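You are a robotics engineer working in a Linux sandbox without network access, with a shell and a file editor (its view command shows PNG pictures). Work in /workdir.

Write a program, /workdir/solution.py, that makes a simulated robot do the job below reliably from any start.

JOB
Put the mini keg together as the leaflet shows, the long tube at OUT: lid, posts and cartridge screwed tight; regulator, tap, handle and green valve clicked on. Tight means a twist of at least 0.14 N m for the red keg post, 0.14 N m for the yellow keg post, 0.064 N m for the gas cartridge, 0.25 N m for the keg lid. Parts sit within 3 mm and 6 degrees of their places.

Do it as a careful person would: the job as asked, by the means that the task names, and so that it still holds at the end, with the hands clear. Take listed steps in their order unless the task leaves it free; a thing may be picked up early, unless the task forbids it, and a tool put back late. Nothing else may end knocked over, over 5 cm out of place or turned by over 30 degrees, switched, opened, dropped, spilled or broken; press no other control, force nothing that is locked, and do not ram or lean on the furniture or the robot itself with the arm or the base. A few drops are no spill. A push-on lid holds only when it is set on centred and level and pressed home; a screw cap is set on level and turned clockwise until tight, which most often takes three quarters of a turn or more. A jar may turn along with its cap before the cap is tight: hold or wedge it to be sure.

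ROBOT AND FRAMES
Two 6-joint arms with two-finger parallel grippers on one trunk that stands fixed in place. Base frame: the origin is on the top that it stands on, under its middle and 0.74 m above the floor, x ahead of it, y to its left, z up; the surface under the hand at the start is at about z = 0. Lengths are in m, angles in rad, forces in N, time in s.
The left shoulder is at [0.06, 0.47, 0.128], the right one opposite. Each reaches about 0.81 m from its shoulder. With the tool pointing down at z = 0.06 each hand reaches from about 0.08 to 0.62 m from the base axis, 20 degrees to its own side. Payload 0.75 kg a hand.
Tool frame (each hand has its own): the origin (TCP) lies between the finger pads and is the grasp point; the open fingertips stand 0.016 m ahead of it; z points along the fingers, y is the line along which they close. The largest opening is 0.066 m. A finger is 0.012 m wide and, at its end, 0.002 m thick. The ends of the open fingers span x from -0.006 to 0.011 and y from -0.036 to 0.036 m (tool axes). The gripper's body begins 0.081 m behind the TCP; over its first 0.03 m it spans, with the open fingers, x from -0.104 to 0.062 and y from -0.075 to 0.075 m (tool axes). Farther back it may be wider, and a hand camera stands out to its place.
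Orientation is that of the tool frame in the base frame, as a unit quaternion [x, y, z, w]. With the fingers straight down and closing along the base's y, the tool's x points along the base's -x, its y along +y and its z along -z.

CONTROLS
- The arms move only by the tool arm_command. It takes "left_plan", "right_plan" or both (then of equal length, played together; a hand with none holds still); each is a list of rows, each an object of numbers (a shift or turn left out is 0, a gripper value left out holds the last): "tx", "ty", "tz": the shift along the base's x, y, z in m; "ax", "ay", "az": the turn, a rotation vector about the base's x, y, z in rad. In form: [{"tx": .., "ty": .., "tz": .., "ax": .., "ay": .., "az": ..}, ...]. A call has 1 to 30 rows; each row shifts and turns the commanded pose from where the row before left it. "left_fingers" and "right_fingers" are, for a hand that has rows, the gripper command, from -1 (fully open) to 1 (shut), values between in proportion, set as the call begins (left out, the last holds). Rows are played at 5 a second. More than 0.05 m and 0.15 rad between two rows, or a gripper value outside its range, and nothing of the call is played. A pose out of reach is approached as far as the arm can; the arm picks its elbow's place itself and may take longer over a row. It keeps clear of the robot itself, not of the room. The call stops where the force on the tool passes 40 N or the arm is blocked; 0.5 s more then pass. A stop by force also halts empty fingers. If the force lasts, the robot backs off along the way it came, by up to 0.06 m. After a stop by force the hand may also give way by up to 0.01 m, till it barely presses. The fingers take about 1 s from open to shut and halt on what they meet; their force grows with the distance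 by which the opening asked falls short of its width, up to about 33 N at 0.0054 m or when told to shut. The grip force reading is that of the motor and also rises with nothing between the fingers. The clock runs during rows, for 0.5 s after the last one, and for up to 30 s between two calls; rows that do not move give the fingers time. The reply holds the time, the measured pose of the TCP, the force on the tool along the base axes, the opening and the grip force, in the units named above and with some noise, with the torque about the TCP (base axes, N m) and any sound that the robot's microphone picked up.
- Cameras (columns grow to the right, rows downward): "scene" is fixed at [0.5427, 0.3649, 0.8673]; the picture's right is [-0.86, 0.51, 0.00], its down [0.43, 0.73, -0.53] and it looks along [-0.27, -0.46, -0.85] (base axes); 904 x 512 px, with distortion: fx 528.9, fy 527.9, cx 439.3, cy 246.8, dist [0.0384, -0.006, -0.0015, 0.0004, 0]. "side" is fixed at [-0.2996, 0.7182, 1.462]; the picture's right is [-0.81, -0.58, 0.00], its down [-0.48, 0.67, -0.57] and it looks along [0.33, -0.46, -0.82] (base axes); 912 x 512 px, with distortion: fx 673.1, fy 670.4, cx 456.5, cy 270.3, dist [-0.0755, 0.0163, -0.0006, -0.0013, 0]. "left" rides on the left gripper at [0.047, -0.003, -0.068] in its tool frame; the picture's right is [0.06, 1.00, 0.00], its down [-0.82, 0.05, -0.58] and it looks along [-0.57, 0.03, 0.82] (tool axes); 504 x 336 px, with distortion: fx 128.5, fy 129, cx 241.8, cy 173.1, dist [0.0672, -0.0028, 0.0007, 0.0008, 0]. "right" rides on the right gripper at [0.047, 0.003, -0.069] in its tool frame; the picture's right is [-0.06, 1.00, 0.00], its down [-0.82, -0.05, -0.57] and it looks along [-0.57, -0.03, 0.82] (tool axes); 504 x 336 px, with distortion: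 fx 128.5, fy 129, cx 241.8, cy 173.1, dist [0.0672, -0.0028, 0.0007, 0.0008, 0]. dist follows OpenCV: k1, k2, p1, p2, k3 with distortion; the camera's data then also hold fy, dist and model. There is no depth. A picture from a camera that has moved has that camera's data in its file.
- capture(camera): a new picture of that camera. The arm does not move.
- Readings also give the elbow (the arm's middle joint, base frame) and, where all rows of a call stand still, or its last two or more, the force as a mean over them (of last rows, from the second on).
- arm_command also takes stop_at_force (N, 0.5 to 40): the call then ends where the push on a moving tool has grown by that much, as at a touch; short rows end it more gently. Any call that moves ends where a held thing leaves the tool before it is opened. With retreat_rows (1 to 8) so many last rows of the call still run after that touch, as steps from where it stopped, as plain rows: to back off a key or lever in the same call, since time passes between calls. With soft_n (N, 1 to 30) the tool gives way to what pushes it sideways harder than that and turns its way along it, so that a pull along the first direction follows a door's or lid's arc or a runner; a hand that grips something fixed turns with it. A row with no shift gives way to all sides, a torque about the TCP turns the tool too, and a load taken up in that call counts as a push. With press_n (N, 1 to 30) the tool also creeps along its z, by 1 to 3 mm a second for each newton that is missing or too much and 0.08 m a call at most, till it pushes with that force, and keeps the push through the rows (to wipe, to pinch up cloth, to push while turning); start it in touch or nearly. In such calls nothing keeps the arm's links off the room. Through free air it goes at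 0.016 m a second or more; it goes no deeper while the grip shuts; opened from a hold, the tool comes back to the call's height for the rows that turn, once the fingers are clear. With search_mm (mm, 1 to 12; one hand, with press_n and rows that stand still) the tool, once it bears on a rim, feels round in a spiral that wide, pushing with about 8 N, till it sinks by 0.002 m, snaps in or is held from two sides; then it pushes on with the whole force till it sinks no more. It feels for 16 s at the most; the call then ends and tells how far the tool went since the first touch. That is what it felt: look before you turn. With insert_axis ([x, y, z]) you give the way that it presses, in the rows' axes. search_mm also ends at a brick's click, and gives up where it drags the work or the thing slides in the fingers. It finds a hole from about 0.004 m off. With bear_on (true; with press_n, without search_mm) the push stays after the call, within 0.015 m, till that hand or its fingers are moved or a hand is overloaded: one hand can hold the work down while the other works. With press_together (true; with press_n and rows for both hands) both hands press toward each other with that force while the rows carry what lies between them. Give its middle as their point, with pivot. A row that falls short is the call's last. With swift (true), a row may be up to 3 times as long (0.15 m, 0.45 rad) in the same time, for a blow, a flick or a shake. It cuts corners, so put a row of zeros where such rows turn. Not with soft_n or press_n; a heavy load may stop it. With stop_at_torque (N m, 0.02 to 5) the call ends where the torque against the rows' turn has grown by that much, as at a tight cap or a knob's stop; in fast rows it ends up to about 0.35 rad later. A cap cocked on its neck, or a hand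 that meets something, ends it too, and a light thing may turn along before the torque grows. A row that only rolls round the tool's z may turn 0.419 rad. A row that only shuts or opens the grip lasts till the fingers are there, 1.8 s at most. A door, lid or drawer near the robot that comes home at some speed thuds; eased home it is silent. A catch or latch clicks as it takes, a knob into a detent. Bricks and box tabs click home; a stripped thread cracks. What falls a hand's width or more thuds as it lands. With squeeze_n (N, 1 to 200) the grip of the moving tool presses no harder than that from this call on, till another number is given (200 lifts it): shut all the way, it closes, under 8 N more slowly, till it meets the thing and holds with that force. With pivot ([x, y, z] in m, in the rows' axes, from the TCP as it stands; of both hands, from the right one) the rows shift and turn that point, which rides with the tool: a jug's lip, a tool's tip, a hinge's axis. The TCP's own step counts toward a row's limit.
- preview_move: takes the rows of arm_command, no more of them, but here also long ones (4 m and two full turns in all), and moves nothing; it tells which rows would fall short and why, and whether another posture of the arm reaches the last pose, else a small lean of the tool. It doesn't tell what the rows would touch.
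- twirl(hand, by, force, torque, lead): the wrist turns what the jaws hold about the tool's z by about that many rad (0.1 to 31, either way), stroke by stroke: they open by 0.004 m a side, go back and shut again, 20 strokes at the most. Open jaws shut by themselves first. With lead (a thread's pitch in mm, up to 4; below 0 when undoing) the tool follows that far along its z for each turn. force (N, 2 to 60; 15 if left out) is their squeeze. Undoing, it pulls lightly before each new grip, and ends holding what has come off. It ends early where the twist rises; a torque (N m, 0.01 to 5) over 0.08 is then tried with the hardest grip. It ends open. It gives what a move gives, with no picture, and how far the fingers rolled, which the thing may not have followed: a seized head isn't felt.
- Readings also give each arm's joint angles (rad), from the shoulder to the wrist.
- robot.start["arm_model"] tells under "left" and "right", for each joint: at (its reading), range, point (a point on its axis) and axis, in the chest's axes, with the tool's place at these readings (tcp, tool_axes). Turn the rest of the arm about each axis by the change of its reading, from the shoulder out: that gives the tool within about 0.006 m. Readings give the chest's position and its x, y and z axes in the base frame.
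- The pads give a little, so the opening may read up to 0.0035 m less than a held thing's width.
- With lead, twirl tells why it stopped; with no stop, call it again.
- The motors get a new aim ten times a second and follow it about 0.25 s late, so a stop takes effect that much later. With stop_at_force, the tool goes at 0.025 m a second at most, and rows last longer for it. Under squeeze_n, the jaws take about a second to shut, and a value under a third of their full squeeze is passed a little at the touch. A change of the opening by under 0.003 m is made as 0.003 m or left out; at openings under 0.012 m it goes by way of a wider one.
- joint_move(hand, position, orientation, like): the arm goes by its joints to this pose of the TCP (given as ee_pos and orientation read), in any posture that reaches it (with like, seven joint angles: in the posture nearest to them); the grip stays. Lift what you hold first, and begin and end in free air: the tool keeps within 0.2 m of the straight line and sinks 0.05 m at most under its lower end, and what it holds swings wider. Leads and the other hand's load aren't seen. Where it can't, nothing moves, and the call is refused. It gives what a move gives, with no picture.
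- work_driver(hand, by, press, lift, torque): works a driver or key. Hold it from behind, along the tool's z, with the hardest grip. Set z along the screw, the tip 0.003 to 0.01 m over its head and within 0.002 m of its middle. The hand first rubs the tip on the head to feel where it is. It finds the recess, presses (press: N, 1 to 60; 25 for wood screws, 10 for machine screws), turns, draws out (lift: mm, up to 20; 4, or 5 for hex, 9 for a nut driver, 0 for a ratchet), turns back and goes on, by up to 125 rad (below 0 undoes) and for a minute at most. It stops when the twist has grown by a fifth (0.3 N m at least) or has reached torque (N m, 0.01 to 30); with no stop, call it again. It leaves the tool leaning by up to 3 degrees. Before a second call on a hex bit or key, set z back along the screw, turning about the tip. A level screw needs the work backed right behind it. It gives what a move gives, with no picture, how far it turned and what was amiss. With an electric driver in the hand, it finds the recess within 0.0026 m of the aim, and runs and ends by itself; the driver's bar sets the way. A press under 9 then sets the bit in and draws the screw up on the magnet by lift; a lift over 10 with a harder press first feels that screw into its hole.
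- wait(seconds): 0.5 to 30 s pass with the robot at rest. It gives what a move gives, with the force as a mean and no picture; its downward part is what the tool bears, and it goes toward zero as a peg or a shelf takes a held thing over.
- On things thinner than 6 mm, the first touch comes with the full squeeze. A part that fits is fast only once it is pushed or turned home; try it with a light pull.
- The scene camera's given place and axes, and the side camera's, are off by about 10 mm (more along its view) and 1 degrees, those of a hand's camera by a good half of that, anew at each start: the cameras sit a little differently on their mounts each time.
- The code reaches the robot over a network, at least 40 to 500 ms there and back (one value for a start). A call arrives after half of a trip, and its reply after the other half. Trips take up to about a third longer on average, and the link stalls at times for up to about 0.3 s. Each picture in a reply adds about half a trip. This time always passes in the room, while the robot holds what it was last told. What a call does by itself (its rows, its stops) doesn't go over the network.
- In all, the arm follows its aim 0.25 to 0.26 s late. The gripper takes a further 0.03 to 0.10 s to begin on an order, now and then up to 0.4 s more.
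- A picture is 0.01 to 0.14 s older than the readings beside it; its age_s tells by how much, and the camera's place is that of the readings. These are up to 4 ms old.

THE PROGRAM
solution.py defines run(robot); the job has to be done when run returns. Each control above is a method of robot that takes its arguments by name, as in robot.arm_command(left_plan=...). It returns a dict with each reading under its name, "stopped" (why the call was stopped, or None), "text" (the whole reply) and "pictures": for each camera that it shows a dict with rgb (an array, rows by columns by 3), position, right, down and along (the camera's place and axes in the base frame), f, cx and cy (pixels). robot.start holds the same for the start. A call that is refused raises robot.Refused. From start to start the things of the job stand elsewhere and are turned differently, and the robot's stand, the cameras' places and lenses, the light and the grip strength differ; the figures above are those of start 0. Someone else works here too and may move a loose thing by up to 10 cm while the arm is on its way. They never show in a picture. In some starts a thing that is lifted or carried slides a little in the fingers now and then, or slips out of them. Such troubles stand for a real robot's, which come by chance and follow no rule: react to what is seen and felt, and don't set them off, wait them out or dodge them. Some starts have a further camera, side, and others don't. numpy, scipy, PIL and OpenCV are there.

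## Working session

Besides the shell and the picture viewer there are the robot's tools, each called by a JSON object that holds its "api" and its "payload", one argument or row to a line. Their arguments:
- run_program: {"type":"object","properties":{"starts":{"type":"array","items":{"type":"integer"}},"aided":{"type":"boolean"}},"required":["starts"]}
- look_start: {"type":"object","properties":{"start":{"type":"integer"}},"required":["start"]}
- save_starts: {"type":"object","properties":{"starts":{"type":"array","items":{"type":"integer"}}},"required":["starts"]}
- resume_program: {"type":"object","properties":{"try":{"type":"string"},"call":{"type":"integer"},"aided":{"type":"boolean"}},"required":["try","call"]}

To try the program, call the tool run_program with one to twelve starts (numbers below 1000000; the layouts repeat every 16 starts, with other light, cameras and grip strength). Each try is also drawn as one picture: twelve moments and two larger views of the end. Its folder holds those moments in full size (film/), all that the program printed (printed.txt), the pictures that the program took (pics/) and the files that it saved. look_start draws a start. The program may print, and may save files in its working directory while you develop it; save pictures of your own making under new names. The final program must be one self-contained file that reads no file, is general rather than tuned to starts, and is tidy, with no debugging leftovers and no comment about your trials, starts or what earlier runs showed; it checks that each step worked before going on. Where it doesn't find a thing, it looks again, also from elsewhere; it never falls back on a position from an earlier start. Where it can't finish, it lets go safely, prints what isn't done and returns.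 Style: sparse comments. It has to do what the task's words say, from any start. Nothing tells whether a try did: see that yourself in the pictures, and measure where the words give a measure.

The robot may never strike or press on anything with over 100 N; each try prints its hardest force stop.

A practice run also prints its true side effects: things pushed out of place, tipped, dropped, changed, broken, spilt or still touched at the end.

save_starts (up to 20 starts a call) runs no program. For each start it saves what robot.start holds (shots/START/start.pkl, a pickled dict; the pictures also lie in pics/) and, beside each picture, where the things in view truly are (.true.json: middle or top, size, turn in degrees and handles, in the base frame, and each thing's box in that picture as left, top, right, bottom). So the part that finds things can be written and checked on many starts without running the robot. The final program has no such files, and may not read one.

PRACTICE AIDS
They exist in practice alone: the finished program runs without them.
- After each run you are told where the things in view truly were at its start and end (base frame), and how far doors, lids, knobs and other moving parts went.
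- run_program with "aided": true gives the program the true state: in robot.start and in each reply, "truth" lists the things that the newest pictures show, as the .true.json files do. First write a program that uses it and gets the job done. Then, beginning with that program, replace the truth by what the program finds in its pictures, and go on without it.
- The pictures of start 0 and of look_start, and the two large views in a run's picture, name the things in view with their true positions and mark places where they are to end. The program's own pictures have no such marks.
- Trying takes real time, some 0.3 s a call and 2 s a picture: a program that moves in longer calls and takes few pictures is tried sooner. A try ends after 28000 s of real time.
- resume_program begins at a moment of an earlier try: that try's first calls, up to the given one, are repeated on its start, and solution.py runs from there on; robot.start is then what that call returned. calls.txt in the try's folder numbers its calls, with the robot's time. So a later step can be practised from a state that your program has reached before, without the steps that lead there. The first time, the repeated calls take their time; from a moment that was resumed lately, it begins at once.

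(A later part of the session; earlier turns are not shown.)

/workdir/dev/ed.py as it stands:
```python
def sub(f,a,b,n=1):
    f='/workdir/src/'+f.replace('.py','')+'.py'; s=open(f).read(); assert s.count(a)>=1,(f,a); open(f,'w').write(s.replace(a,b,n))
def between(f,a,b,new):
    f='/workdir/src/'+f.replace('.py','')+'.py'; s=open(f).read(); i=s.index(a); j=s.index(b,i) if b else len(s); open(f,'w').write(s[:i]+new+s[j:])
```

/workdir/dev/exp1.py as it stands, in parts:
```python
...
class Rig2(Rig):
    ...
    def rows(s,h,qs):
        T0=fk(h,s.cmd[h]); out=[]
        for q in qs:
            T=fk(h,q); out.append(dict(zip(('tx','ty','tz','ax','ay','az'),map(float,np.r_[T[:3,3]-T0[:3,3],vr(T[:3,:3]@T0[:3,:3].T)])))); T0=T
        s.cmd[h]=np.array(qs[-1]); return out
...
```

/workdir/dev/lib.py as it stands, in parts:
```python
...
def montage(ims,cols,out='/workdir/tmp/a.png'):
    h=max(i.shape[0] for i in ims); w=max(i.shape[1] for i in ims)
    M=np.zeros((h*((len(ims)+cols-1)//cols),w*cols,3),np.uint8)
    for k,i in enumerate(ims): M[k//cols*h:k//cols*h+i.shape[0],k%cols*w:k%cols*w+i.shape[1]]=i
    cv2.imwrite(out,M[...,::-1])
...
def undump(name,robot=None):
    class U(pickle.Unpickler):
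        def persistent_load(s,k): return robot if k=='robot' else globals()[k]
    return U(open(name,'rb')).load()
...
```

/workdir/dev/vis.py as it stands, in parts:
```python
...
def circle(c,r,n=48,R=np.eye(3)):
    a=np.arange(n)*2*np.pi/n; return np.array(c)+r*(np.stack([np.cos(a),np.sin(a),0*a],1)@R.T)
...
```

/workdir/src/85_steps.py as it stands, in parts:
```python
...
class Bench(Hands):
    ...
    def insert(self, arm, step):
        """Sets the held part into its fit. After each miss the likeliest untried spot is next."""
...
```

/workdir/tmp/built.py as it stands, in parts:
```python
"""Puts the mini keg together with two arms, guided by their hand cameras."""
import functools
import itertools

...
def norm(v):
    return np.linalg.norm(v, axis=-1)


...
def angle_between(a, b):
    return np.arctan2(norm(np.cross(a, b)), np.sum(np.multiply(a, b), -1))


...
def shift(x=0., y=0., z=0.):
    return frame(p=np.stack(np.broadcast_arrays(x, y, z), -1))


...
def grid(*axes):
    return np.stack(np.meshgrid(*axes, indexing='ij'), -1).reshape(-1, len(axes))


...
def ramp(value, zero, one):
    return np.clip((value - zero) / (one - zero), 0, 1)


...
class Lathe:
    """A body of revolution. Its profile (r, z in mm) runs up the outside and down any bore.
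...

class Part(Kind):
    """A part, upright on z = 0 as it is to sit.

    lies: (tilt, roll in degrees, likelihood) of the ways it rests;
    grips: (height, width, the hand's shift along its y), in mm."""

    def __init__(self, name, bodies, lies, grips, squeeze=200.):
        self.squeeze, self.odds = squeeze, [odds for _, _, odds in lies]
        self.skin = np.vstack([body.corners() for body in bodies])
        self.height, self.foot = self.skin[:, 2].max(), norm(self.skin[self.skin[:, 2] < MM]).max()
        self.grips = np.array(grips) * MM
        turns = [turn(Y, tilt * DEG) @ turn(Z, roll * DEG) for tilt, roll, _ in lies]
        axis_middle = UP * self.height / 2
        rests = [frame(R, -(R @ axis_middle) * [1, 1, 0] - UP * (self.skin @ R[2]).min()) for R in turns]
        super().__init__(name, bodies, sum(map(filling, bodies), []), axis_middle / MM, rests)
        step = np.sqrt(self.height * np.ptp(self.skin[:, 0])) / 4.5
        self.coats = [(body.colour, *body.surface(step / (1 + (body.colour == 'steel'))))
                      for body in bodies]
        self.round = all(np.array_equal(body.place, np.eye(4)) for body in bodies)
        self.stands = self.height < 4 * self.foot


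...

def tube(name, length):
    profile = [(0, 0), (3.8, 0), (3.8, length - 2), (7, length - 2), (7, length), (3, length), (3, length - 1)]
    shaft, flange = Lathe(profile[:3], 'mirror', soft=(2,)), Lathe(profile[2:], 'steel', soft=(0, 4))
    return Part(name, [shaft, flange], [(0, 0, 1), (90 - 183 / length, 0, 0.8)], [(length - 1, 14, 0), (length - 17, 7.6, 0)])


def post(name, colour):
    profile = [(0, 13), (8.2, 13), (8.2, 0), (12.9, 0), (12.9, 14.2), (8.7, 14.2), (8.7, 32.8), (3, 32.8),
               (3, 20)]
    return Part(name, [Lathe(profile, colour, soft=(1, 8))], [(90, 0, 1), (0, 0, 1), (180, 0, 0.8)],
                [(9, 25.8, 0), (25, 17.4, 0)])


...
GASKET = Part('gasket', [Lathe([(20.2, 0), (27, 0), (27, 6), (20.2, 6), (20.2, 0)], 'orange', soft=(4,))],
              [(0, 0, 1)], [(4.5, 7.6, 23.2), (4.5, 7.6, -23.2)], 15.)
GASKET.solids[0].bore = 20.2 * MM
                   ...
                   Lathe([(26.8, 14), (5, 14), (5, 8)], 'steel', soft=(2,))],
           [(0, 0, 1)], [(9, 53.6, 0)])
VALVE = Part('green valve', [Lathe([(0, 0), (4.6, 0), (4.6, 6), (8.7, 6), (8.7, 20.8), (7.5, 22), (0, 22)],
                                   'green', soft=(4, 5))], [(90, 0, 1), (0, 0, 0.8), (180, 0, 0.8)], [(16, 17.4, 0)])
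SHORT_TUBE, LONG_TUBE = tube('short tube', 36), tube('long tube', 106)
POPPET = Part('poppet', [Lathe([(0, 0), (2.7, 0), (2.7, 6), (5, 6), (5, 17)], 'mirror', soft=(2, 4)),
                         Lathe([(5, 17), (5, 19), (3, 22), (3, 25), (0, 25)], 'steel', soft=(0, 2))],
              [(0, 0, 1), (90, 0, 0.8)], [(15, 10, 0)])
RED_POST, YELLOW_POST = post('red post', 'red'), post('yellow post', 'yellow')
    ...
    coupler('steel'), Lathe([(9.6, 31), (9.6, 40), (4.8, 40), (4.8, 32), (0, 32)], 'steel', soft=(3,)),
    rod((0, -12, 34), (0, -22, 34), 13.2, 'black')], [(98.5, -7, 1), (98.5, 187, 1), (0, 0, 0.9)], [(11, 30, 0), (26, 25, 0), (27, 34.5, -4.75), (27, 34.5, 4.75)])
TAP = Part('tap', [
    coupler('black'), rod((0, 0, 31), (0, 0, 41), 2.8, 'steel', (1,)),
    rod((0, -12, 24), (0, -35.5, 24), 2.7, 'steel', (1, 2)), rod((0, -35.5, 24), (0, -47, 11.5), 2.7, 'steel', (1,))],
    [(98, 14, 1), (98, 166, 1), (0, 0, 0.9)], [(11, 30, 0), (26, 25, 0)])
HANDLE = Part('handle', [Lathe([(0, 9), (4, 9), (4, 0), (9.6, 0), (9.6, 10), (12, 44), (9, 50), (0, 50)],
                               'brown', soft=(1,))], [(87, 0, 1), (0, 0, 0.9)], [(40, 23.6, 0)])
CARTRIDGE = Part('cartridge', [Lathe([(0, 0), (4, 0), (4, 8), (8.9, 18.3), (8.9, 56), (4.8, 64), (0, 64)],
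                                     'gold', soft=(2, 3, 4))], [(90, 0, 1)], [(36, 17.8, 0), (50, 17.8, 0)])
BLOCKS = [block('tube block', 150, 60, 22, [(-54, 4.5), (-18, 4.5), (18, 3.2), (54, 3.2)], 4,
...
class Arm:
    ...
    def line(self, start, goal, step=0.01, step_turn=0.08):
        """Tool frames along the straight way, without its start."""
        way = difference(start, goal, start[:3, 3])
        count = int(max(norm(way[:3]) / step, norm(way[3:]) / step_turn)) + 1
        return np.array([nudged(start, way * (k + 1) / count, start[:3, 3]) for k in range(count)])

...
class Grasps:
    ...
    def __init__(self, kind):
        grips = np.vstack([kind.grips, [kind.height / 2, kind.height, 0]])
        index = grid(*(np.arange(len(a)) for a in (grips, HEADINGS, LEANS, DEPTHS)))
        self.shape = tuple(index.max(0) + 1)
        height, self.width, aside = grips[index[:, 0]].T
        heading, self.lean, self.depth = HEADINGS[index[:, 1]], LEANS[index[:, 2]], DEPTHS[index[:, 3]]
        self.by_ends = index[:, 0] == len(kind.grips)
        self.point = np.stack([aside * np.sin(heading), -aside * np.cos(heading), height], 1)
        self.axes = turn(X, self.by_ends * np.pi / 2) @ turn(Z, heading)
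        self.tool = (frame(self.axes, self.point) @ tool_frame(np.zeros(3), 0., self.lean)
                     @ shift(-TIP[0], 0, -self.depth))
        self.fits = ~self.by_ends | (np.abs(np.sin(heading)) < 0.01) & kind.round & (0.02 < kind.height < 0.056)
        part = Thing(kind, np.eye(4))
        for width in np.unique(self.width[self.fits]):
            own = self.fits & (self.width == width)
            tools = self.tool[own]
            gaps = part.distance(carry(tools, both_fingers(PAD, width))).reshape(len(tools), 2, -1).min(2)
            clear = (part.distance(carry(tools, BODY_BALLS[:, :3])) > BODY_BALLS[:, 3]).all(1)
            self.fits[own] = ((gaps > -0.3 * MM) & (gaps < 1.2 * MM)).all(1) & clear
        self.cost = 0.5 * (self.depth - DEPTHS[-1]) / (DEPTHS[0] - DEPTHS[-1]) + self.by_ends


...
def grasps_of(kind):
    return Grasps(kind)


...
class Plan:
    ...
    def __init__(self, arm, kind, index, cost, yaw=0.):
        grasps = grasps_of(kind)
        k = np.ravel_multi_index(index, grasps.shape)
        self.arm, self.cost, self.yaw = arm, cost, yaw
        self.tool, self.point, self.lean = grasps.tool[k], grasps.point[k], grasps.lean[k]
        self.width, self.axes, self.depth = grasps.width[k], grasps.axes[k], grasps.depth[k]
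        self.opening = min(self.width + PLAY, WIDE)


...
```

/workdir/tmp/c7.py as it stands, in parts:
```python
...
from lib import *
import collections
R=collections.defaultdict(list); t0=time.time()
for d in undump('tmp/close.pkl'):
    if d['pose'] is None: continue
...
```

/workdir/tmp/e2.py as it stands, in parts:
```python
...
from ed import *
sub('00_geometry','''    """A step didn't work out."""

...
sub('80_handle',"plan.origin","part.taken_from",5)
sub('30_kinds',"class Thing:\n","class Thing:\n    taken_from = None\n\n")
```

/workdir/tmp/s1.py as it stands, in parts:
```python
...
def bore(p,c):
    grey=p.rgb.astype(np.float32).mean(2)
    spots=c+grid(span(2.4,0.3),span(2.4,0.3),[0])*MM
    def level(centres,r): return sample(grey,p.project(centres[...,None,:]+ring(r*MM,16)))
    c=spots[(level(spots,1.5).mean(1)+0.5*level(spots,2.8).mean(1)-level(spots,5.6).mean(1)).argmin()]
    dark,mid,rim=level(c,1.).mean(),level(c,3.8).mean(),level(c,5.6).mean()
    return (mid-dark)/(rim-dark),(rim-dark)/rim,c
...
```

```bash
cd /workdir && cat tmp/s1.py; echo ------; cat tmp/s0.py; echo ------; cat tmp/h0.py; echo -----; cat dev/wrap.py; echo ----; cat dev/entry.py; cat dev/ed.py; nproc
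```

```text
import sys; sys.path.insert(0,'/workdir/dev')
from lib import *
def bore(p,c):
    grey=p.rgb.astype(np.float32).mean(2)
    spots=c+grid(span(2.4,0.3),span(2.4,0.3),[0])*MM
    def level(centres,r): return sample(grey,p.project(centres[...,None,:]+ring(r*MM,16)))
    c=spots[(level(spots,1.5).mean(1)+0.5*level(spots,2.8).mean(1)-level(spots,5.6).mean(1)).argmin()]
    dark,mid,rim=level(c,1.).mean(),level(c,3.8).mean(),level(c,5.6).mean()
    return (mid-dark)/(rim-dark),(rim-dark)/rim,c
if __name__=='__main__':
    D=undump('tmp/ports.pkl'); rows=[]
    for name,p,c,has,n in D:
        r,con,_=bore(p,c); rows.append((has,norm(p.eye-c)*1e3,angle_between(p.eye-c,UP)/DEG,r,con,name))
    for has in(True,False):
        print(has)
        for lo,hi in((0,130),(130,180),(180,300)):
            for a,b in((0,25),(25,45),(45,90)):
                R=sorted((r[3],r[4]) for r in rows if r[0]==has and lo<=r[1]<hi and a<=r[2]<b)
                if R: print(' ',lo,a,' '.join(f'{x:.2f}'[1:]+('' if c>.45 else '?') if 0<x<1 else f'{x:.1f}'+('' if c>.45 else '?') for x,c in R))
------
"""collects port views: (picture, centre of the port top, tube in?)"""
import sys; sys.path.insert(0,'/workdir/dev')
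from lib import *
import lib; lib.note=lambda *a:None
out=[]
for f in sorted(glob.glob('runs/048*/cases/*_sits.pkl')+glob.glob('runs/050*/cases/*_sits.pkl')):
    S=undump(f); k=S['k']
    if k not in(2,3,4,1): continue
    B=S['B']
    for p in S['pictures']:
        for side,name in((-1,'short dip tube'),(1,'long dip tube')):
            seat=np.array([side*PORT_X,0,125])*MM
            try: keg=B.sight_keg([p],seat)
            except Trouble: continue
            c=carry(keg,seat); has=k>3 or k==3 and side<0
            if f[5:16]=='050_start73' and side<0 or f[5:16]=='050_start75' and side>0 or f[5:16]=='050_start71' and side<0: has=False
            if not p.shows(p.project(c+ring(.007,8))).all() or hidden(p.eye,c+ring(.007,8,.002),p.hands+blockers_of(B.seated[:3])).any(): continue
            q=Picture.__new__(Picture); q.__dict__.update({a:b for a,b in p.__dict__.items() if a not in('arm','hands','loads')})
            out.append((f[5:8]+'_'+f[14:16]+':'+os.path.basename(f)[:4],q,c,has,len(S['pictures'])))
dump(out,'tmp/ports.pkl'); print(len(out),sum(o[3] for o in out))
------
"""collects in-hand cases (pictures, model, truth in the picture's own frame)"""
import sys; sys.path.insert(0,'/workdir/dev')
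from lib import *
import lib; lib.note=lambda *a:None
os.makedirs('tmp/held',exist_ok=True)
for run in sys.argv[1:]:
  for d in sorted(glob.glob(f'runs/{run}*/cases')):
    out=[]
    for f in sorted(glob.glob(d+'/*_load.pkl')):
        S=undump(f); B=S['B']; P=S['pictures']; arm=P[-1].arm; plan=arm.plan; kind=arm.load.kind; tool=P[-1].tool
        tk=[t for t in S['truth'] if t['name']=='mini keg']; tp=[t for t in S['truth'] if NAMES.get(t['name']) is kind]
        T=tool@plan.grip; true=tilt=None
        if len(P)>1 and tk and tp:
            tp=min(tp,key=lambda t:norm(carry(T,kind.middle)-t['centre']))
            keg=Fit([P[-1]],B.keg_edges,B.keg.pose,arm.load.seat[:3,3],KEG_DOUBT,(3,2,1.5)).pose; seat=arm.load.seat[:3,3]
            rel=turn(Z,-tk[0]['yaw']*DEG)@(np.array(tp['centre'])-np.array(tk[0]['centre'])*[1,1,0])
            true=carry(keg,seat)+flat_pose(keg)[:3,:3]@(rel-seat); tilt=tp['tilt']
        near=[(t.kind,t.pose) for t in B.near(T[:3,3],[arm.load],0.03) if t.kind.bodies]
        for p in P: p.side=p.arm.side
        for p in P: del p.arm; p.loads=[]
        out.append(dict(name=d[5:8]+'_'+d[14:16]+':'+os.path.basename(f)[:4],kind=kind,P=P,tool=tool,grip=plan.grip,point=plan.point,axes=plan.axes,lean=plan.lean,near=near,true=true,tilt=tilt,opening=arm.opening,held=plan.held,depth=plan.depth))
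    dump(out,'tmp/held/'+d[5:16]+'.pkl'); print(d,len(out))
-----
"""dev entry: the real run() with logging, truth lines and a state saved after each step"""
import sys; sys.path.insert(0,'/workdir/dev')
import lib
from lib import *
Thing.__str__=lambda p:(lambda t:'err '+str(np.round((p.middle-t['centre'])*1e3).astype(int).tolist())+f' tilt {t["tilt"]:.0f}' if t else '')(truth_of(p.kind,p.middle))
_complete=Bench.complete; _init=Bench.__init__; _recover=Bench.recover; _sits=Bench.sits
def save(B,k): dump(dict(w=B.world,B=B,n=ROBOT[0].n,k=k),f'state{k}.pkl'); note('SAVED',k,'t',float(B.world.reading['clock']))
def complete(B,step):
    _complete(B,step)
    if step.thread: say_truth(step.kind,carry(B.keg.pose,step.seat[:3,3]))
    save(B,STEPS.index(step)+1)
def init(B,w): _init(B,w); save(B,0)
_load=Bench.sight_load; _mark=Bench.mark_seated; EXTRA=[0]
def case(name,**k):
    os.makedirs('cases',exist_ok=True); dump(dict(truth=getattr(ROBOT[0],'truth',[]),**k),f'cases/{ROBOT[0].n:04}_{name}.pkl')
def sits(B,part,step,pictures,felt=False):
    case('sits',B=B,part=part,k=STEPS.index(step),pictures=pictures)
    r=_sits(B,part,step,pictures,felt); say_truth(step.kind,carry(B.keg.pose,step.seat[:3,3])); return r
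def load(B,pictures):
    case('load',B=B,pictures=pictures); return _load(B,pictures)
def mark(B,part,step):
    if EXTRA[0] and step.kind in (SHORT_TUBE,LONG_TUBE,POPPET):
        note('EXTRA'); B.sits(part,step,close_views(B.world,carry(B.keg.pose@part.seat,UP*part.kind.height)))
    _mark(B,part,step)
Bench.sight_load=load; Bench.mark_seated=mark
Bench.complete=complete; Bench.__init__=init; Bench.sits=sits
@guarded
def whole(robot):
    os.system('cp -r /workdir/src src'); lib.run(robot)
def rest_of(path,last=13):
    @guarded
    def run(robot):
        S=resumed(robot,glob.glob('/workdir/runs/'+path)[0]); B=S['B']; B.__class__=Bench
        try:
            for step in STEPS[S.get('k',12):last]: B.complete(step)
        except Trouble as e: print('Stopped',e)
        clear_away(B.world,B)
    return run
----
import sys; sys.path.insert(0,'/workdir/dev')
from wrap import whole as run
def sub(f,a,b,n=1):
    f='/workdir/src/'+f.replace('.py','')+'.py'; s=open(f).read(); assert s.count(a)>=1,(f,a); open(f,'w').write(s.replace(a,b,n))
def between(f,a,b,new):
    f='/workdir/src/'+f.replace('.py','')+'.py'; s=open(f).read(); i=s.index(a); j=s.index(b,i) if b else len(s); open(f,'w').write(s[:i]+new+s[j:])
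2
```

```bash
cd /workdir && cat tmp/g1.py; python tmp/g1.py "short tube" 047 048 050 2>&1 | cut -c1-220 | head -50
```

```text
import sys; sys.path.insert(0,'/workdir/dev')
from lib import *
import re
want=sys.argv[1]
for run in sorted(sum([glob.glob('/workdir/runs/'+r+'*') for r in sys.argv[2:]],[])):
    if not os.path.exists(run+'/log.txt'): continue
    f=open(run+'/tape.pkl','rb'); n=-1; tilt={}; first=None
    while True:
        try: c,k,r=pickle.load(f)
        except Exception: break
        n+=1
        if c=='capture' and r.get('truth'):
            e=np.array(r[k['camera']+'_ee_pos']) if k['camera']+'_ee_pos' in r else None
            ts=[t for t in r['truth'] if want.split()[0] in t['name'] and want.split()[-1] in t['name']]
            if ts and e is not None: tilt[n]=min(ts,key=lambda t:norm(e-t['centre']))['tilt']
    cur=None
    for l in open(run+'/log.txt'):
        w=l.split()
        if '====' in l or w[1]=='SAVED':
            if cur: print(cur)
            cur=None
            m=re.search(r'==== (.*) (left|right) cost (\S+) lean (\S+) depth (\S+) at \[\S+ \S+ (\S+)\]',l)
            if m and m[1]==want: cur=f'{run[14:17]}_{run[-2:]} {m[2][0]} lean {float(m[4]):.0f} d{float(m[5]):.0f} h{float(m[6]):.0f}'
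        elif cur and len(cur)<260:
            if w[1]=='shut': cur+=f' shut {w[2][:-1]}'
            elif w[1]=='load': cur+=f' ({w[3][1:]}/{w[w.index("slid")+1][1:]} t{tilt.get(int(w[0]),-1):.0f})'
            elif w[1]=='try': cur+=' '+('+' if w[-1]=='True' else '-')+re.search(r'to \[\S+ \S+ (\S+)\]',l)[1]
047_60 l lean 30 d8 h35 shut 12.0 (.63/.65 t-1) (.44/.44 t-1) (.45/.41 t-1) +21.9 (.45/.46 t-1)
047_61 l lean 22 d8 h35 shut 12.3 (.78/.79 t-1) (.61/.56 t-1) (.54/.43 t-1) +19.7 (.47/.48 t-1)
047_62 l lean 30 d8 h35 shut 10.1 (.65/.68 t-1) (.27/.49 t-1) (.47/.47 t-1) +22.8 (.41/.36 t-1)
047_63 l lean 22 d8 h35 shut 11.5 (.80/.79 t-1) (.49/.59 t-1) (.52/.52 t-1) +23.5 (.40/.41 t-1)
048_64 l lean 30 d8 h35 shut 11.5 (.63/.63 t-1) (.54/.55 t-1) (.56/.47 t-1) +21.9 (.46/.47 t-1)
048_65 l lean 52 d8 h35 shut 11.7 (.63/.75 t-1) (.49/.58 t-1) (.50/.57 t-1) +23.5 (.50/.54 t-1)
048_66 l lean 22 d8 h35 shut 11.5 (.73/.76 t-1) (.47/.42 t-1) (.45/.45 t-1) +22.0 (.40/.33 t-1)
048_67 r lean 22 d8 h35 shut 12.3 (.55/.57 t-1) (.54/.55 t-1) (.53/.40 t-1) +23.5 (.39/.52 t-1)
048_68 r lean 15 d8 h35 shut 11.7 (.76/.77 t-1) (.51/.56 t-1) (.49/.50 t-1) +22.7 (.51/.56 t-1)
048_69 l lean 30 d8 h35 shut 11.4 (.47/.39 t-1) (.37/.37 t-1) (.29/.29 t-1) -34.7 (.27/.30 t-1) -34.3 (.26/.29 t-1) -34.3 (.31/.34 t-1) +26.3 (.32/.39 t-1)
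050_71 l lean 38 d8 h35 shut 10.8 (.73/.65 t-1) (.40/.45 t-1) (.47/.56 t-1) -33.7 (.44/.48 t-1) -33.1 (.26/.47 t-1) -32.9 (.27/.55 t-1) -33.5 (.34/.52 t-1) +20.7 (.19/.40 t-1) (.25/.46 t-1) +20.8 (.24/.47 t-1) (.29/.43 t
050_72 l lean 22 d8 h35 shut 12.3 (.41/.45 t-1) (.49/.52 t-1) (.49/.46 t-1) +21.4 (.38/.39 t-1)
050_73 l lean 38 d8 h35 shut 9.9 (.08/.19 t-1) (.16/.24 t-1) (.13/.27 t-1) +20.9 (.14/.20 t-1)
050_74 r lean 52 d11 h35 shut 12.5 (.49/.60 t-1) (.29/.49 t-1) (.57/.58 t-1) +20.7 (.27/.35 t-1)
050_75 l lean 15 d8 h35 shut 10.8 (.69/.71 t-1) (.51/.56 t-1) (.53/.53 t-1) +22.2 (.39/.40 t-1)
```

```bash
cd /workdir && cp -r src tmp/src_050 && cat > tmp/e1.py <<'EOF'
import sys; sys.path.insert(0,'/workdir/dev')
from ed import *
sub('00_geometry','import functools\n','import collections\nimport functools\n')
sub('30_kinds','''class Part(Kind):
    """A part, upright on z = 0 as it is to sit.

    lies: (tilt, roll in degrees, likelihood) of the ways it rests;
    grips: (height, width, the hand's shift along its y), in mm."""
''','''# A place to hold a part, in mm: aside shifts the hand along its y, deeper along its z.
Grip = collections.namedtuple('Grip', 'height width aside deeper cost', defaults=(0, 0, 0))


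class Part(Kind):
    """A part, upright on z = 0 as it is to sit; lies: (tilt, roll in degrees, likelihood) of its rests."""
''')
sub('30_kinds','''        self.squeeze, self.odds = squeeze, [odds for _, _, odds in lies]
''','''        self.grips, self.squeeze, self.odds = grips, squeeze, [odds for _, _, odds in lies]
''')
sub('30_kinds','''        self.grips = np.array(grips) * MM
''','')
between('30_kinds','def tube(name','def post(','''def tube(name, length, shaft_grip):
    """A tube swings when it is held by its flange, unless the fingers reach well down its shaft."""
    profile = [(0, 0), (3.8, 0), (3.8, length - 2), (7, length - 2), (7, length), (3, length), (3, length - 1)]
    bodies = [Lathe(profile[:3], 'mirror', soft=(2,)), Lathe(profile[2:], 'steel', soft=(0, 4))]
    grips = [Grip(shaft_grip, 7.6), Grip(length - 1, 12, deeper=11, cost=length / 60), Grip(length - 1, 14, cost=4)]
    return Part(name, bodies, [(0, 0, 1), (90 - 183 / length, 0, 0.8)], grips)


''')
sub('30_kinds','[(9, 25.8, 0), (25, 17.4, 0)]','[Grip(9, 25.8), Grip(25, 17.4)]')
sub('30_kinds','[(4.5, 7.6, 23.2), (4.5, 7.6, -23.2)]','[Grip(4.5, 7.6, 23.2), Grip(4.5, 7.6, -23.2)]')
sub('30_kinds','[(9, 53.6, 0)]','[Grip(9, 53.6)]')
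sub('30_kinds',"""[(90, 0, 1), (0, 0, 0.8), (180, 0, 0.8)], [(16, 17.4, 0)])""","""
             [(90, 0, 1), (0, 0, 0.8), (180, 0, 0.8)], [Grip(16, 17.4)])""")
sub('30_kinds',"soft=(4, 5))], \n","soft=(4, 5))],\n")
sub('30_kinds',"tube('short tube', 36), tube('long tube', 106)","tube('short tube', 36, 25), tube('long tube', 106, 84)")
sub('30_kinds','[(15, 10, 0)]','[Grip(15, 10)]')
sub('30_kinds',"""'black')], [(98.5, -7, 1), (98.5, 187, 1), (0, 0, 0.9)], [(11, 30, 0), (26, 25, 0), (27, 34.5, -4.75), (27, 34.5, 4.75)])""","""'black')], [(98.5, -7, 1), (98.5, 187, 1), (0, 0, 0.9)],
    [Grip(11, 30), Grip(26, 25), Grip(27, 34.5, -4.75), Grip(27, 34.5, 4.75)])""")
sub('30_kinds','[(11, 30, 0), (26, 25, 0)])','[Grip(11, 30), Grip(26, 25)])')
sub('30_kinds','[(40, 23.6, 0)]','[Grip(40, 23.6)]')
sub('30_kinds','[(36, 17.8, 0), (50, 17.8, 0)]','[Grip(36, 17.8), Grip(50, 17.8)]')
between('70_plan','        grips = np.vstack([kind.grips','        self.by_ends =','''        grips = np.array(kind.grips + [Grip(kind.height / 2 / MM, kind.height / MM, cost=1)])
        index = grid(*(np.arange(len(a)) for a in (grips, HEADINGS, LEANS, DEPTHS)))
        self.shape = tuple(index.max(0) + 1)
        height, self.width, aside, deeper = grips[index[:, 0], :4].T * MM
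        heading, self.lean, depth = HEADINGS[index[:, 1]], LEANS[index[:, 2]], DEPTHS[index[:, 3]]
        self.cost = grips[index[:, 0], 4] + 0.5 * ramp(depth, DEPTHS[-1], DEPTHS[0])
        self.depth = depth - deeper  # dev
''')
sub('70_plan','shift(-TIP[0], 0, -self.depth))','shift(-TIP[0], 0, deeper - depth))')
sub('70_plan','''        self.cost = 0.5 * (self.depth - DEPTHS[-1]) / (DEPTHS[0] - DEPTHS[-1]) + self.by_ends
''','')
sub('70_plan','''        self.width, self.axes, self.depth = grasps.width[k], grasps.axes[k], grasps.depth[k]
''','''        self.width, self.axes = grasps.width[k], grasps.axes[k]
        self.depth = grasps.depth[k]  # dev
''')
EOF
python tmp/e1.py && cat dev/lib.py | head -90 && cat > tmp/g2.py <<'EOF'
import sys; sys.path.insert(0,'/workdir/dev')
from lib import *
for kind in (SHORT_TUBE,LONG_TUBE):
    g=grasps_of(kind); F=g.fits.reshape(g.shape)
    for k in range(g.shape[0]):
        for d in range(3):
            print(kind.name,k,d,(LEANS[F[k,0,:,d]]/DEG).round().astype(int).tolist())
EOF
python tmp/g2.py
```

```text
"""loads the concatenated sources as this module's namespace, plus drawing helpers"""
import os
os.environ.setdefault('OPENBLAS_NUM_THREADS','1')
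import glob, pickle, json, time, sys
for _f in sorted(glob.glob(os.environ.get('LIBSRC','/workdir/src')+'/*.py')): exec(compile(open(_f).read(),_f,'exec'))
np.set_printoptions(precision=4, suppress=True, linewidth=170)
def montage(ims,cols,out='/workdir/tmp/a.png'):
    h=max(i.shape[0] for i in ims); w=max(i.shape[1] for i in ims)
    M=np.zeros((h*((len(ims)+cols-1)//cols),w*cols,3),np.uint8)
    for k,i in enumerate(ims): M[k//cols*h:k//cols*h+i.shape[0],k%cols*w:k%cols*w+i.shape[1]]=i
    cv2.imwrite(out,M[...,::-1])
def draw(p,uvs=(),size=400,box=None,text='',gamma=1,pad=8,rgb=None):
    """box: (x0,y0,x1,y1), 'auto' (round the first point set) or None (whole)"""
    rgb=p.rgb if rgb is None else rgb
    if isinstance(box,str):
        if len(uvs[0]): lo,hi=uvs[0].min(0),uvs[0].max(0); r=(hi-lo).max()/2+pad; c=(lo+hi)/2; box=np.r_[c-r,c+r]
        else: box=None
    if box is None: box=(0,0,rgb.shape[1],rgb.shape[0])
    s=size/(box[2]-box[0]); A=np.array([[s,0,-box[0]*s],[0,s,-box[1]*s]],float)
    im=cv2.warpAffine(rgb,A,(size,int((box[3]-box[1])*s+.5)),flags=cv2.INTER_CUBIC)
    if gamma!=1: im=(255*(im/255.)**gamma).astype(np.uint8)
    for uv,col in zip(uvs,[(0,255,0),(255,0,255),(0,255,255),(0,0,255),(255,255,0)]*9):
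        for u in np.reshape(uv,(-1,2)): cv2.circle(im,tuple(np.round(np.clip((u-box[:2])*s,-999,9999)*16).astype(int)),13,col,-1,cv2.LINE_AA,4)
    if text: cv2.putText(im,text,(3,13),0,.45,(0,0,0),3); cv2.putText(im,text,(3,13),0,.45,(255,255,255),1)
    return im
def oldpic(f):
    d=pickle.load(open(f[:-4]+'.pkl','rb')); d['rgb']=cv2.imread(f)[...,::-1].copy(); p=Picture(d); p.state=d['state']; p.truth=d['truth']; return p
class Tape:
    """records every reply for replay"""
    def __init__(s,robot):
        s.robot=robot; s.start=robot.start; s.Refused=robot.Refused; s.n=0; s.f=open('tape.pkl','wb'); pickle.dump(('start',{},robot.start),s.f); s.t0=time.time()
    def __getattr__(s,name):
        if name.startswith('__'): raise AttributeError(name)
        def call(**k):
            s.n+=1
            try: r=getattr(s.robot,name)(**k)
            except s.Refused as e:
                print('REFUSED',name,e); pickle.dump((name,k,{'refused':str(e)}),s.f); raise
            lean=dict(r); lean['pictures']={c:{**p,'rgb':cv2.imencode('.png',p['rgb'])[1]} for c,p in (r.get('pictures') or {}).items()}
            pickle.dump((name,k,lean),s.f); s.f.flush(); s.last=r
            if r.get('truth'): s.truth=r['truth']
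            if r.get('stopped'): print('  [stop]',s.n,name,r['stopped'])
            return r
        return call
def tape(run):
    f=open(f'{run}/tape.pkl','rb'); out=[]
    while True:
        try: out.append(pickle.load(f))
        except Exception: return out
def unpack(r):
    r=dict(r); r['pictures']={c:{**p,'rgb':cv2.imdecode(p['rgb'],1)} for c,p in r['pictures'].items()}; return r
class Replay:
    class Refused(Exception): pass
    def __init__(s,run,n=0): s.T=tape(run); s.start=s.T[0][2]; s.n=n
    def __getattr__(s,name):
        if name.startswith('__'): raise AttributeError(name)
        def call(**k):
            s.n+=1; n,_,r=s.T[s.n]
            assert n==name,(s.n,n,name)
            if 'refused' in r: raise s.Refused(r['refused'])
            if r.get('truth'): s.truth=r['truth']
            return unpack(r)
        return call
class _P(pickle.Pickler):
    def persistent_id(s,o):
        if isinstance(o,(Tape,Replay)): return 'robot'
        if isinstance(o,Kind):
            for k,v in globals().items():
                if v is o: return k
    def reducer_override(s,o):
        if isinstance(o,Picture):
            d={k:v for k,v in o.__dict__.items() if k not in('cache','rgb','free')}
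            return _pic,(cv2.imencode('.png',o.rgb)[1],cv2.imencode('.png',o.free)[1]),d
        return NotImplemented
def _pic(rgb,free):
    p=Picture.__new__(Picture); p.rgb=cv2.imdecode(rgb,1); p.free=cv2.imdecode(free,0); return p
def dump(o,name): _P(open(name,'wb')).dump(o)
def undump(name,robot=None):
    class U(pickle.Unpickler):
        def persistent_load(s,k): return robot if k=='robot' else globals()[k]
    return U(open(name,'rb')).load()
def truths(start):
    out={}
    for f in glob.glob(f'/workdir/shots/{start%16}/pics/*.true.json'):
        for t in json.load(open(f))['things']: out[t['name'],tuple(t['centre'])]=t
    return list(out.values())
def start_no(): return int(os.getcwd().split('start')[-1].split('_')[0])

NAMES={'lid gasket':GASKET,'keg lid':LID,'relief valve':VALVE,'short dip tube':SHORT_TUBE,'long dip tube':LONG_TUBE,'poppet valve':POPPET,'red keg post':RED_POST,'yellow keg post':YELLOW_POST,'gas regulator':REGULATOR,'tap coupler':TAP,'tap handle':HANDLE,'gas cartridge':CARTRIDGE,'tube block':TUBE_BLOCK,'cartridge block':CARTRIDGE_BLOCK,'valve block':VALVE_BLOCK}

short tube 0 0 [-172, -165, -158, -150, -142, -135, -128, -120, -112, -105, -98, -90, -82, -75, 45, 52, 60, 75, 82, 90, 98, 105, 112, 120, 128, 135, 142, 150, 158, 165, 172, 180]
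short tube 0 1 [-172, -165, -158, -150, -142, -135, -128, -120, -112, -105, -98, -90, -82, -75, 75, 82, 90, 98, 105, 112, 120, 128, 135, 142, 150, 158, 165, 172, 180]
short tube 0 2 [-172, -165, -120, -112, -105, -98, -90, -82, -75, 90, 98, 105, 112, 120, 165, 172, 180]
short tube 1 0 [-172, -165, -158, -150, -142, -135, -128, -120, -112, -105, -98, -90, -82, -75, -68, -60, -52, -45, -38, -30, -22, -15, -7, 0, 7, 15, 22, 30, 38, 45, 52, 60, 68, 75, 82, 90, 98, 105, 112, 120, 128, 135, 142, 150, 158, 165, 172, 180]
short tube 1 1 [-172, -165, -158, -150, -142, -135, -128, -120, -112, -105, -98, -90, -82, -75, -68, -60, -52, -45, -38, -30, -22, -15, -7, 0, 7, 15, 22, 30, 38, 45, 52, 60, 68, 75, 82, 90, 98, 105, 112, 120, 128, 135, 142, 150, 158, 165, 172, 180]
short tube 1 2 [-172, -165, -158, -150, -142, -135, -128, -120, -112, -105, -98, -90, -82, -75, -68, -15, -7, 0, 7, 15, 22, 30, 38, 45, 52, 60, 68, 75, 82, 90, 98, 105, 112, 165, 172, 180]
short tube 2 0 [-172, -165, -158, -150, -142, -135, -128, -120, -112, -105, -98, -90, -82, -75, -68, -60, -52, -45, -38, -30, -22, -15, -7, 0, 7, 15, 22, 30, 38, 45, 52, 60, 68, 75, 82, 90, 98, 105, 112, 120, 128, 135, 142, 150, 158, 165, 172, 180]
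short tube 2 1 [-172, -165, -158, -150, -142, -135, -128, -120, -112, -105, -98, -90, -82, -75, -68, -60, -52, -45, -38, -30, -22, -15, -7, 0, 7, 15, 22, 30, 38, 45, 52, 60, 68, 75, 82, 90, 98, 105, 112, 120, 128, 135, 142, 150, 158, 165, 172, 180]
short tube 2 2 [-172, -165, -158, -150, -142, -135, -128, -120, -112, -105, -98, -90, -82, -75, -68, -60, -52, -45, -38, -30, -22, -15, -7, 0, 7, 15, 22, 30, 38, 45, 52, 60, 68, 75, 82, 90, 98, 105, 112, 120, 128, 135, 142, 150, 158, 165, 172, 180]
short tube 3 0 [-172, -165, -158, -150, -142, -135, -128, -120, -112, -105, -98, -90, -82, -75, -68, -60, -52, -45, -38, -30, -22, -15, -7, 0, 7, 15, 22, 30, 38, 45, 52, 60, 68, 75, 82, 90, 98, 105, 112, 120, 128, 135, 142, 150, 158, 165, 172, 180]
short tube 3 1 [-172, -165, -158, -150, -142, -135, -128, -120, -112, -105, -98, -90, -82, -75, -68, -60, -52, -45, -38, -30, -22, -15, -7, 0, 7, 15, 22, 30, 38, 45, 52, 60, 68, 75, 82, 90, 98, 105, 112, 120, 128, 135, 142, 150, 158, 165, 172, 180]
short tube 3 2 [-172, -165, -158, -150, -142, -135, -128, -120, -112, -105, -98, -90, -82, -75, -68, -60, -52, -45, -38, -30, -22, -15, -7, 0, 7, 15, 22, 30, 38, 45, 52, 60, 68, 75, 82, 90, 98, 105, 112, 120, 128, 135, 142, 150, 158, 165, 172, 180]
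long tube 0 0 [-172, -165, -158, -150, -142, -135, -128, -120, -112, -105, -98, -90, -82, -75, -68, -60, -52, -45, -38, -30, -7, 0, 7, 22, 45, 52, 60, 68, 75, 82, 90, 98, 105, 112, 120, 128, 135, 142, 150, 158, 165, 172, 180]
long tube 0 1 [-172, -165, -158, -150, -142, -135, -128, -120, -112, -105, -98, -90, -82, -75, -68, -60, -52, -45, -38, -30, -22, -7, 0, 7, 22, 45, 52, 60, 68, 75, 82, 90, 98, 105, 112, 120, 128, 135, 142, 158, 165, 172, 180]
long tube 0 2 [-172, -165, -158, -150, -142, -135, -128, -120, -112, -105, -98, -90, -82, -75, -68, -60, -52, -45, -38, -30, -22, -15, -7, 0, 7, 15, 22, 30, 38, 45, 52, 60, 68, 75, 82, 90, 98, 105, 112, 120, 128, 135, 142, 165, 172, 180]
long tube 1 0 [-158, -150, -142, -135, -128, -120, -112, -105, -98, -90, -82, -75, -68, -60, -52, -45, -38, -30, -22, -15, -7, 0, 7, 15, 22, 30, 38, 45, 52, 60, 68, 75, 82, 90, 98, 105, 112, 120, 128, 135]
long tube 1 1 [-158, -150, -142, -135, -128, -120, -112, -105, -98, -90, -82, -75, -68, -60, -52, -45, -38, -30, -22, -15, -7, 0, 7, 15, 22, 30, 38, 45, 52, 60, 68, 75, 82, 90, 98, 105, 112, 120, 128, 135]
long tube 1 2 [-158, -150, -142, -135, -128, -120, -112, -105, -98, -90, -82, -75, -68, -15, -7, 0, 7, 15, 22, 30, 38, 45, 52, 60, 68, 75, 82, 90, 98, 105, 112]
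long tube 2 0 [-165, -158, -150, -142, -135, -128, -120, -112, -105, -98, -90, -82, -75, -68, -60, -52, -45, -38, -30, -22, -15, -7, 0, 7, 15, 22, 30, 38, 45, 52, 60, 68, 75, 82, 90, 98, 105, 112, 120, 128, 135, 165]
long tube 2 1 [-165, -158, -150, -142, -135, -128, -120, -112, -105, -98, -90, -82, -75, -68, -60, -52, -45, -38, -30, -22, -15, -7, 0, 7, 15, 22, 30, 38, 45, 52, 60, 68, 75, 82, 90, 98, 105, 112, 120, 128, 135]
long tube 2 2 [-165, -158, -150, -142, -135, -128, -120, -112, -105, -98, -90, -82, -75, -68, -60, -52, -45, -38, -30, -22, -15, -7, 0, 7, 15, 22, 30, 38, 45, 52, 60, 68, 75, 82, 90, 98, 105, 112, 120, 128, 135]
long tube 3 0 []
long tube 3 1 []
long tube 3 2 []
```

```bash
cd /workdir && cat > tmp/s2.py <<'EOF'
import sys; sys.path.insert(0,'/workdir/dev'); sys.path.insert(0,'/workdir/tmp')
from lib import *
from s1 import bore
D=undump('tmp/ports.pkl'); rows=[]
for name,p,c,has,n in D:
    r,con,cc=bore(p,c); rows.append((has,norm(p.eye-c)*1e3,angle_between(p.eye-c,UP)/DEG,r,con,name,(cc-c)*1e3))
im=np.full((500,1000,3),255,np.uint8)
for has,d,a,r,con,name,o in rows:
    col=(0,160,0) if has else (220,0,0)
    y=int(480-np.clip(r,0,1.15)*400)
    cv2.circle(im,(int(20+a*6),y),4,col,-1 if con>.45 and d<180 else 1)
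    cv2.circle(im,(int(520+(d-90)*2.2),y),4,col,-1 if con>.45 and a<45 else 1)
for v in (.5,.6,.7,.8,1): cv2.line(im,(0,int(480-v*400)),(1000,int(480-v*400)),(200,200,200)); cv2.putText(im,str(v),(0,int(480-v*400)),0,.4,(0,0,0))
for a in range(0,80,10): cv2.putText(im,str(a),(20+a*6,495),0,.4,(0,0,0))
for d in range(100,300,25): cv2.putText(im,str(d),(int(520+(d-90)*2.2),495),0,.4,(0,0,0))
montage([im],1); print(len(rows))
EOF
python tmp/s2.py
```

```text
147
```

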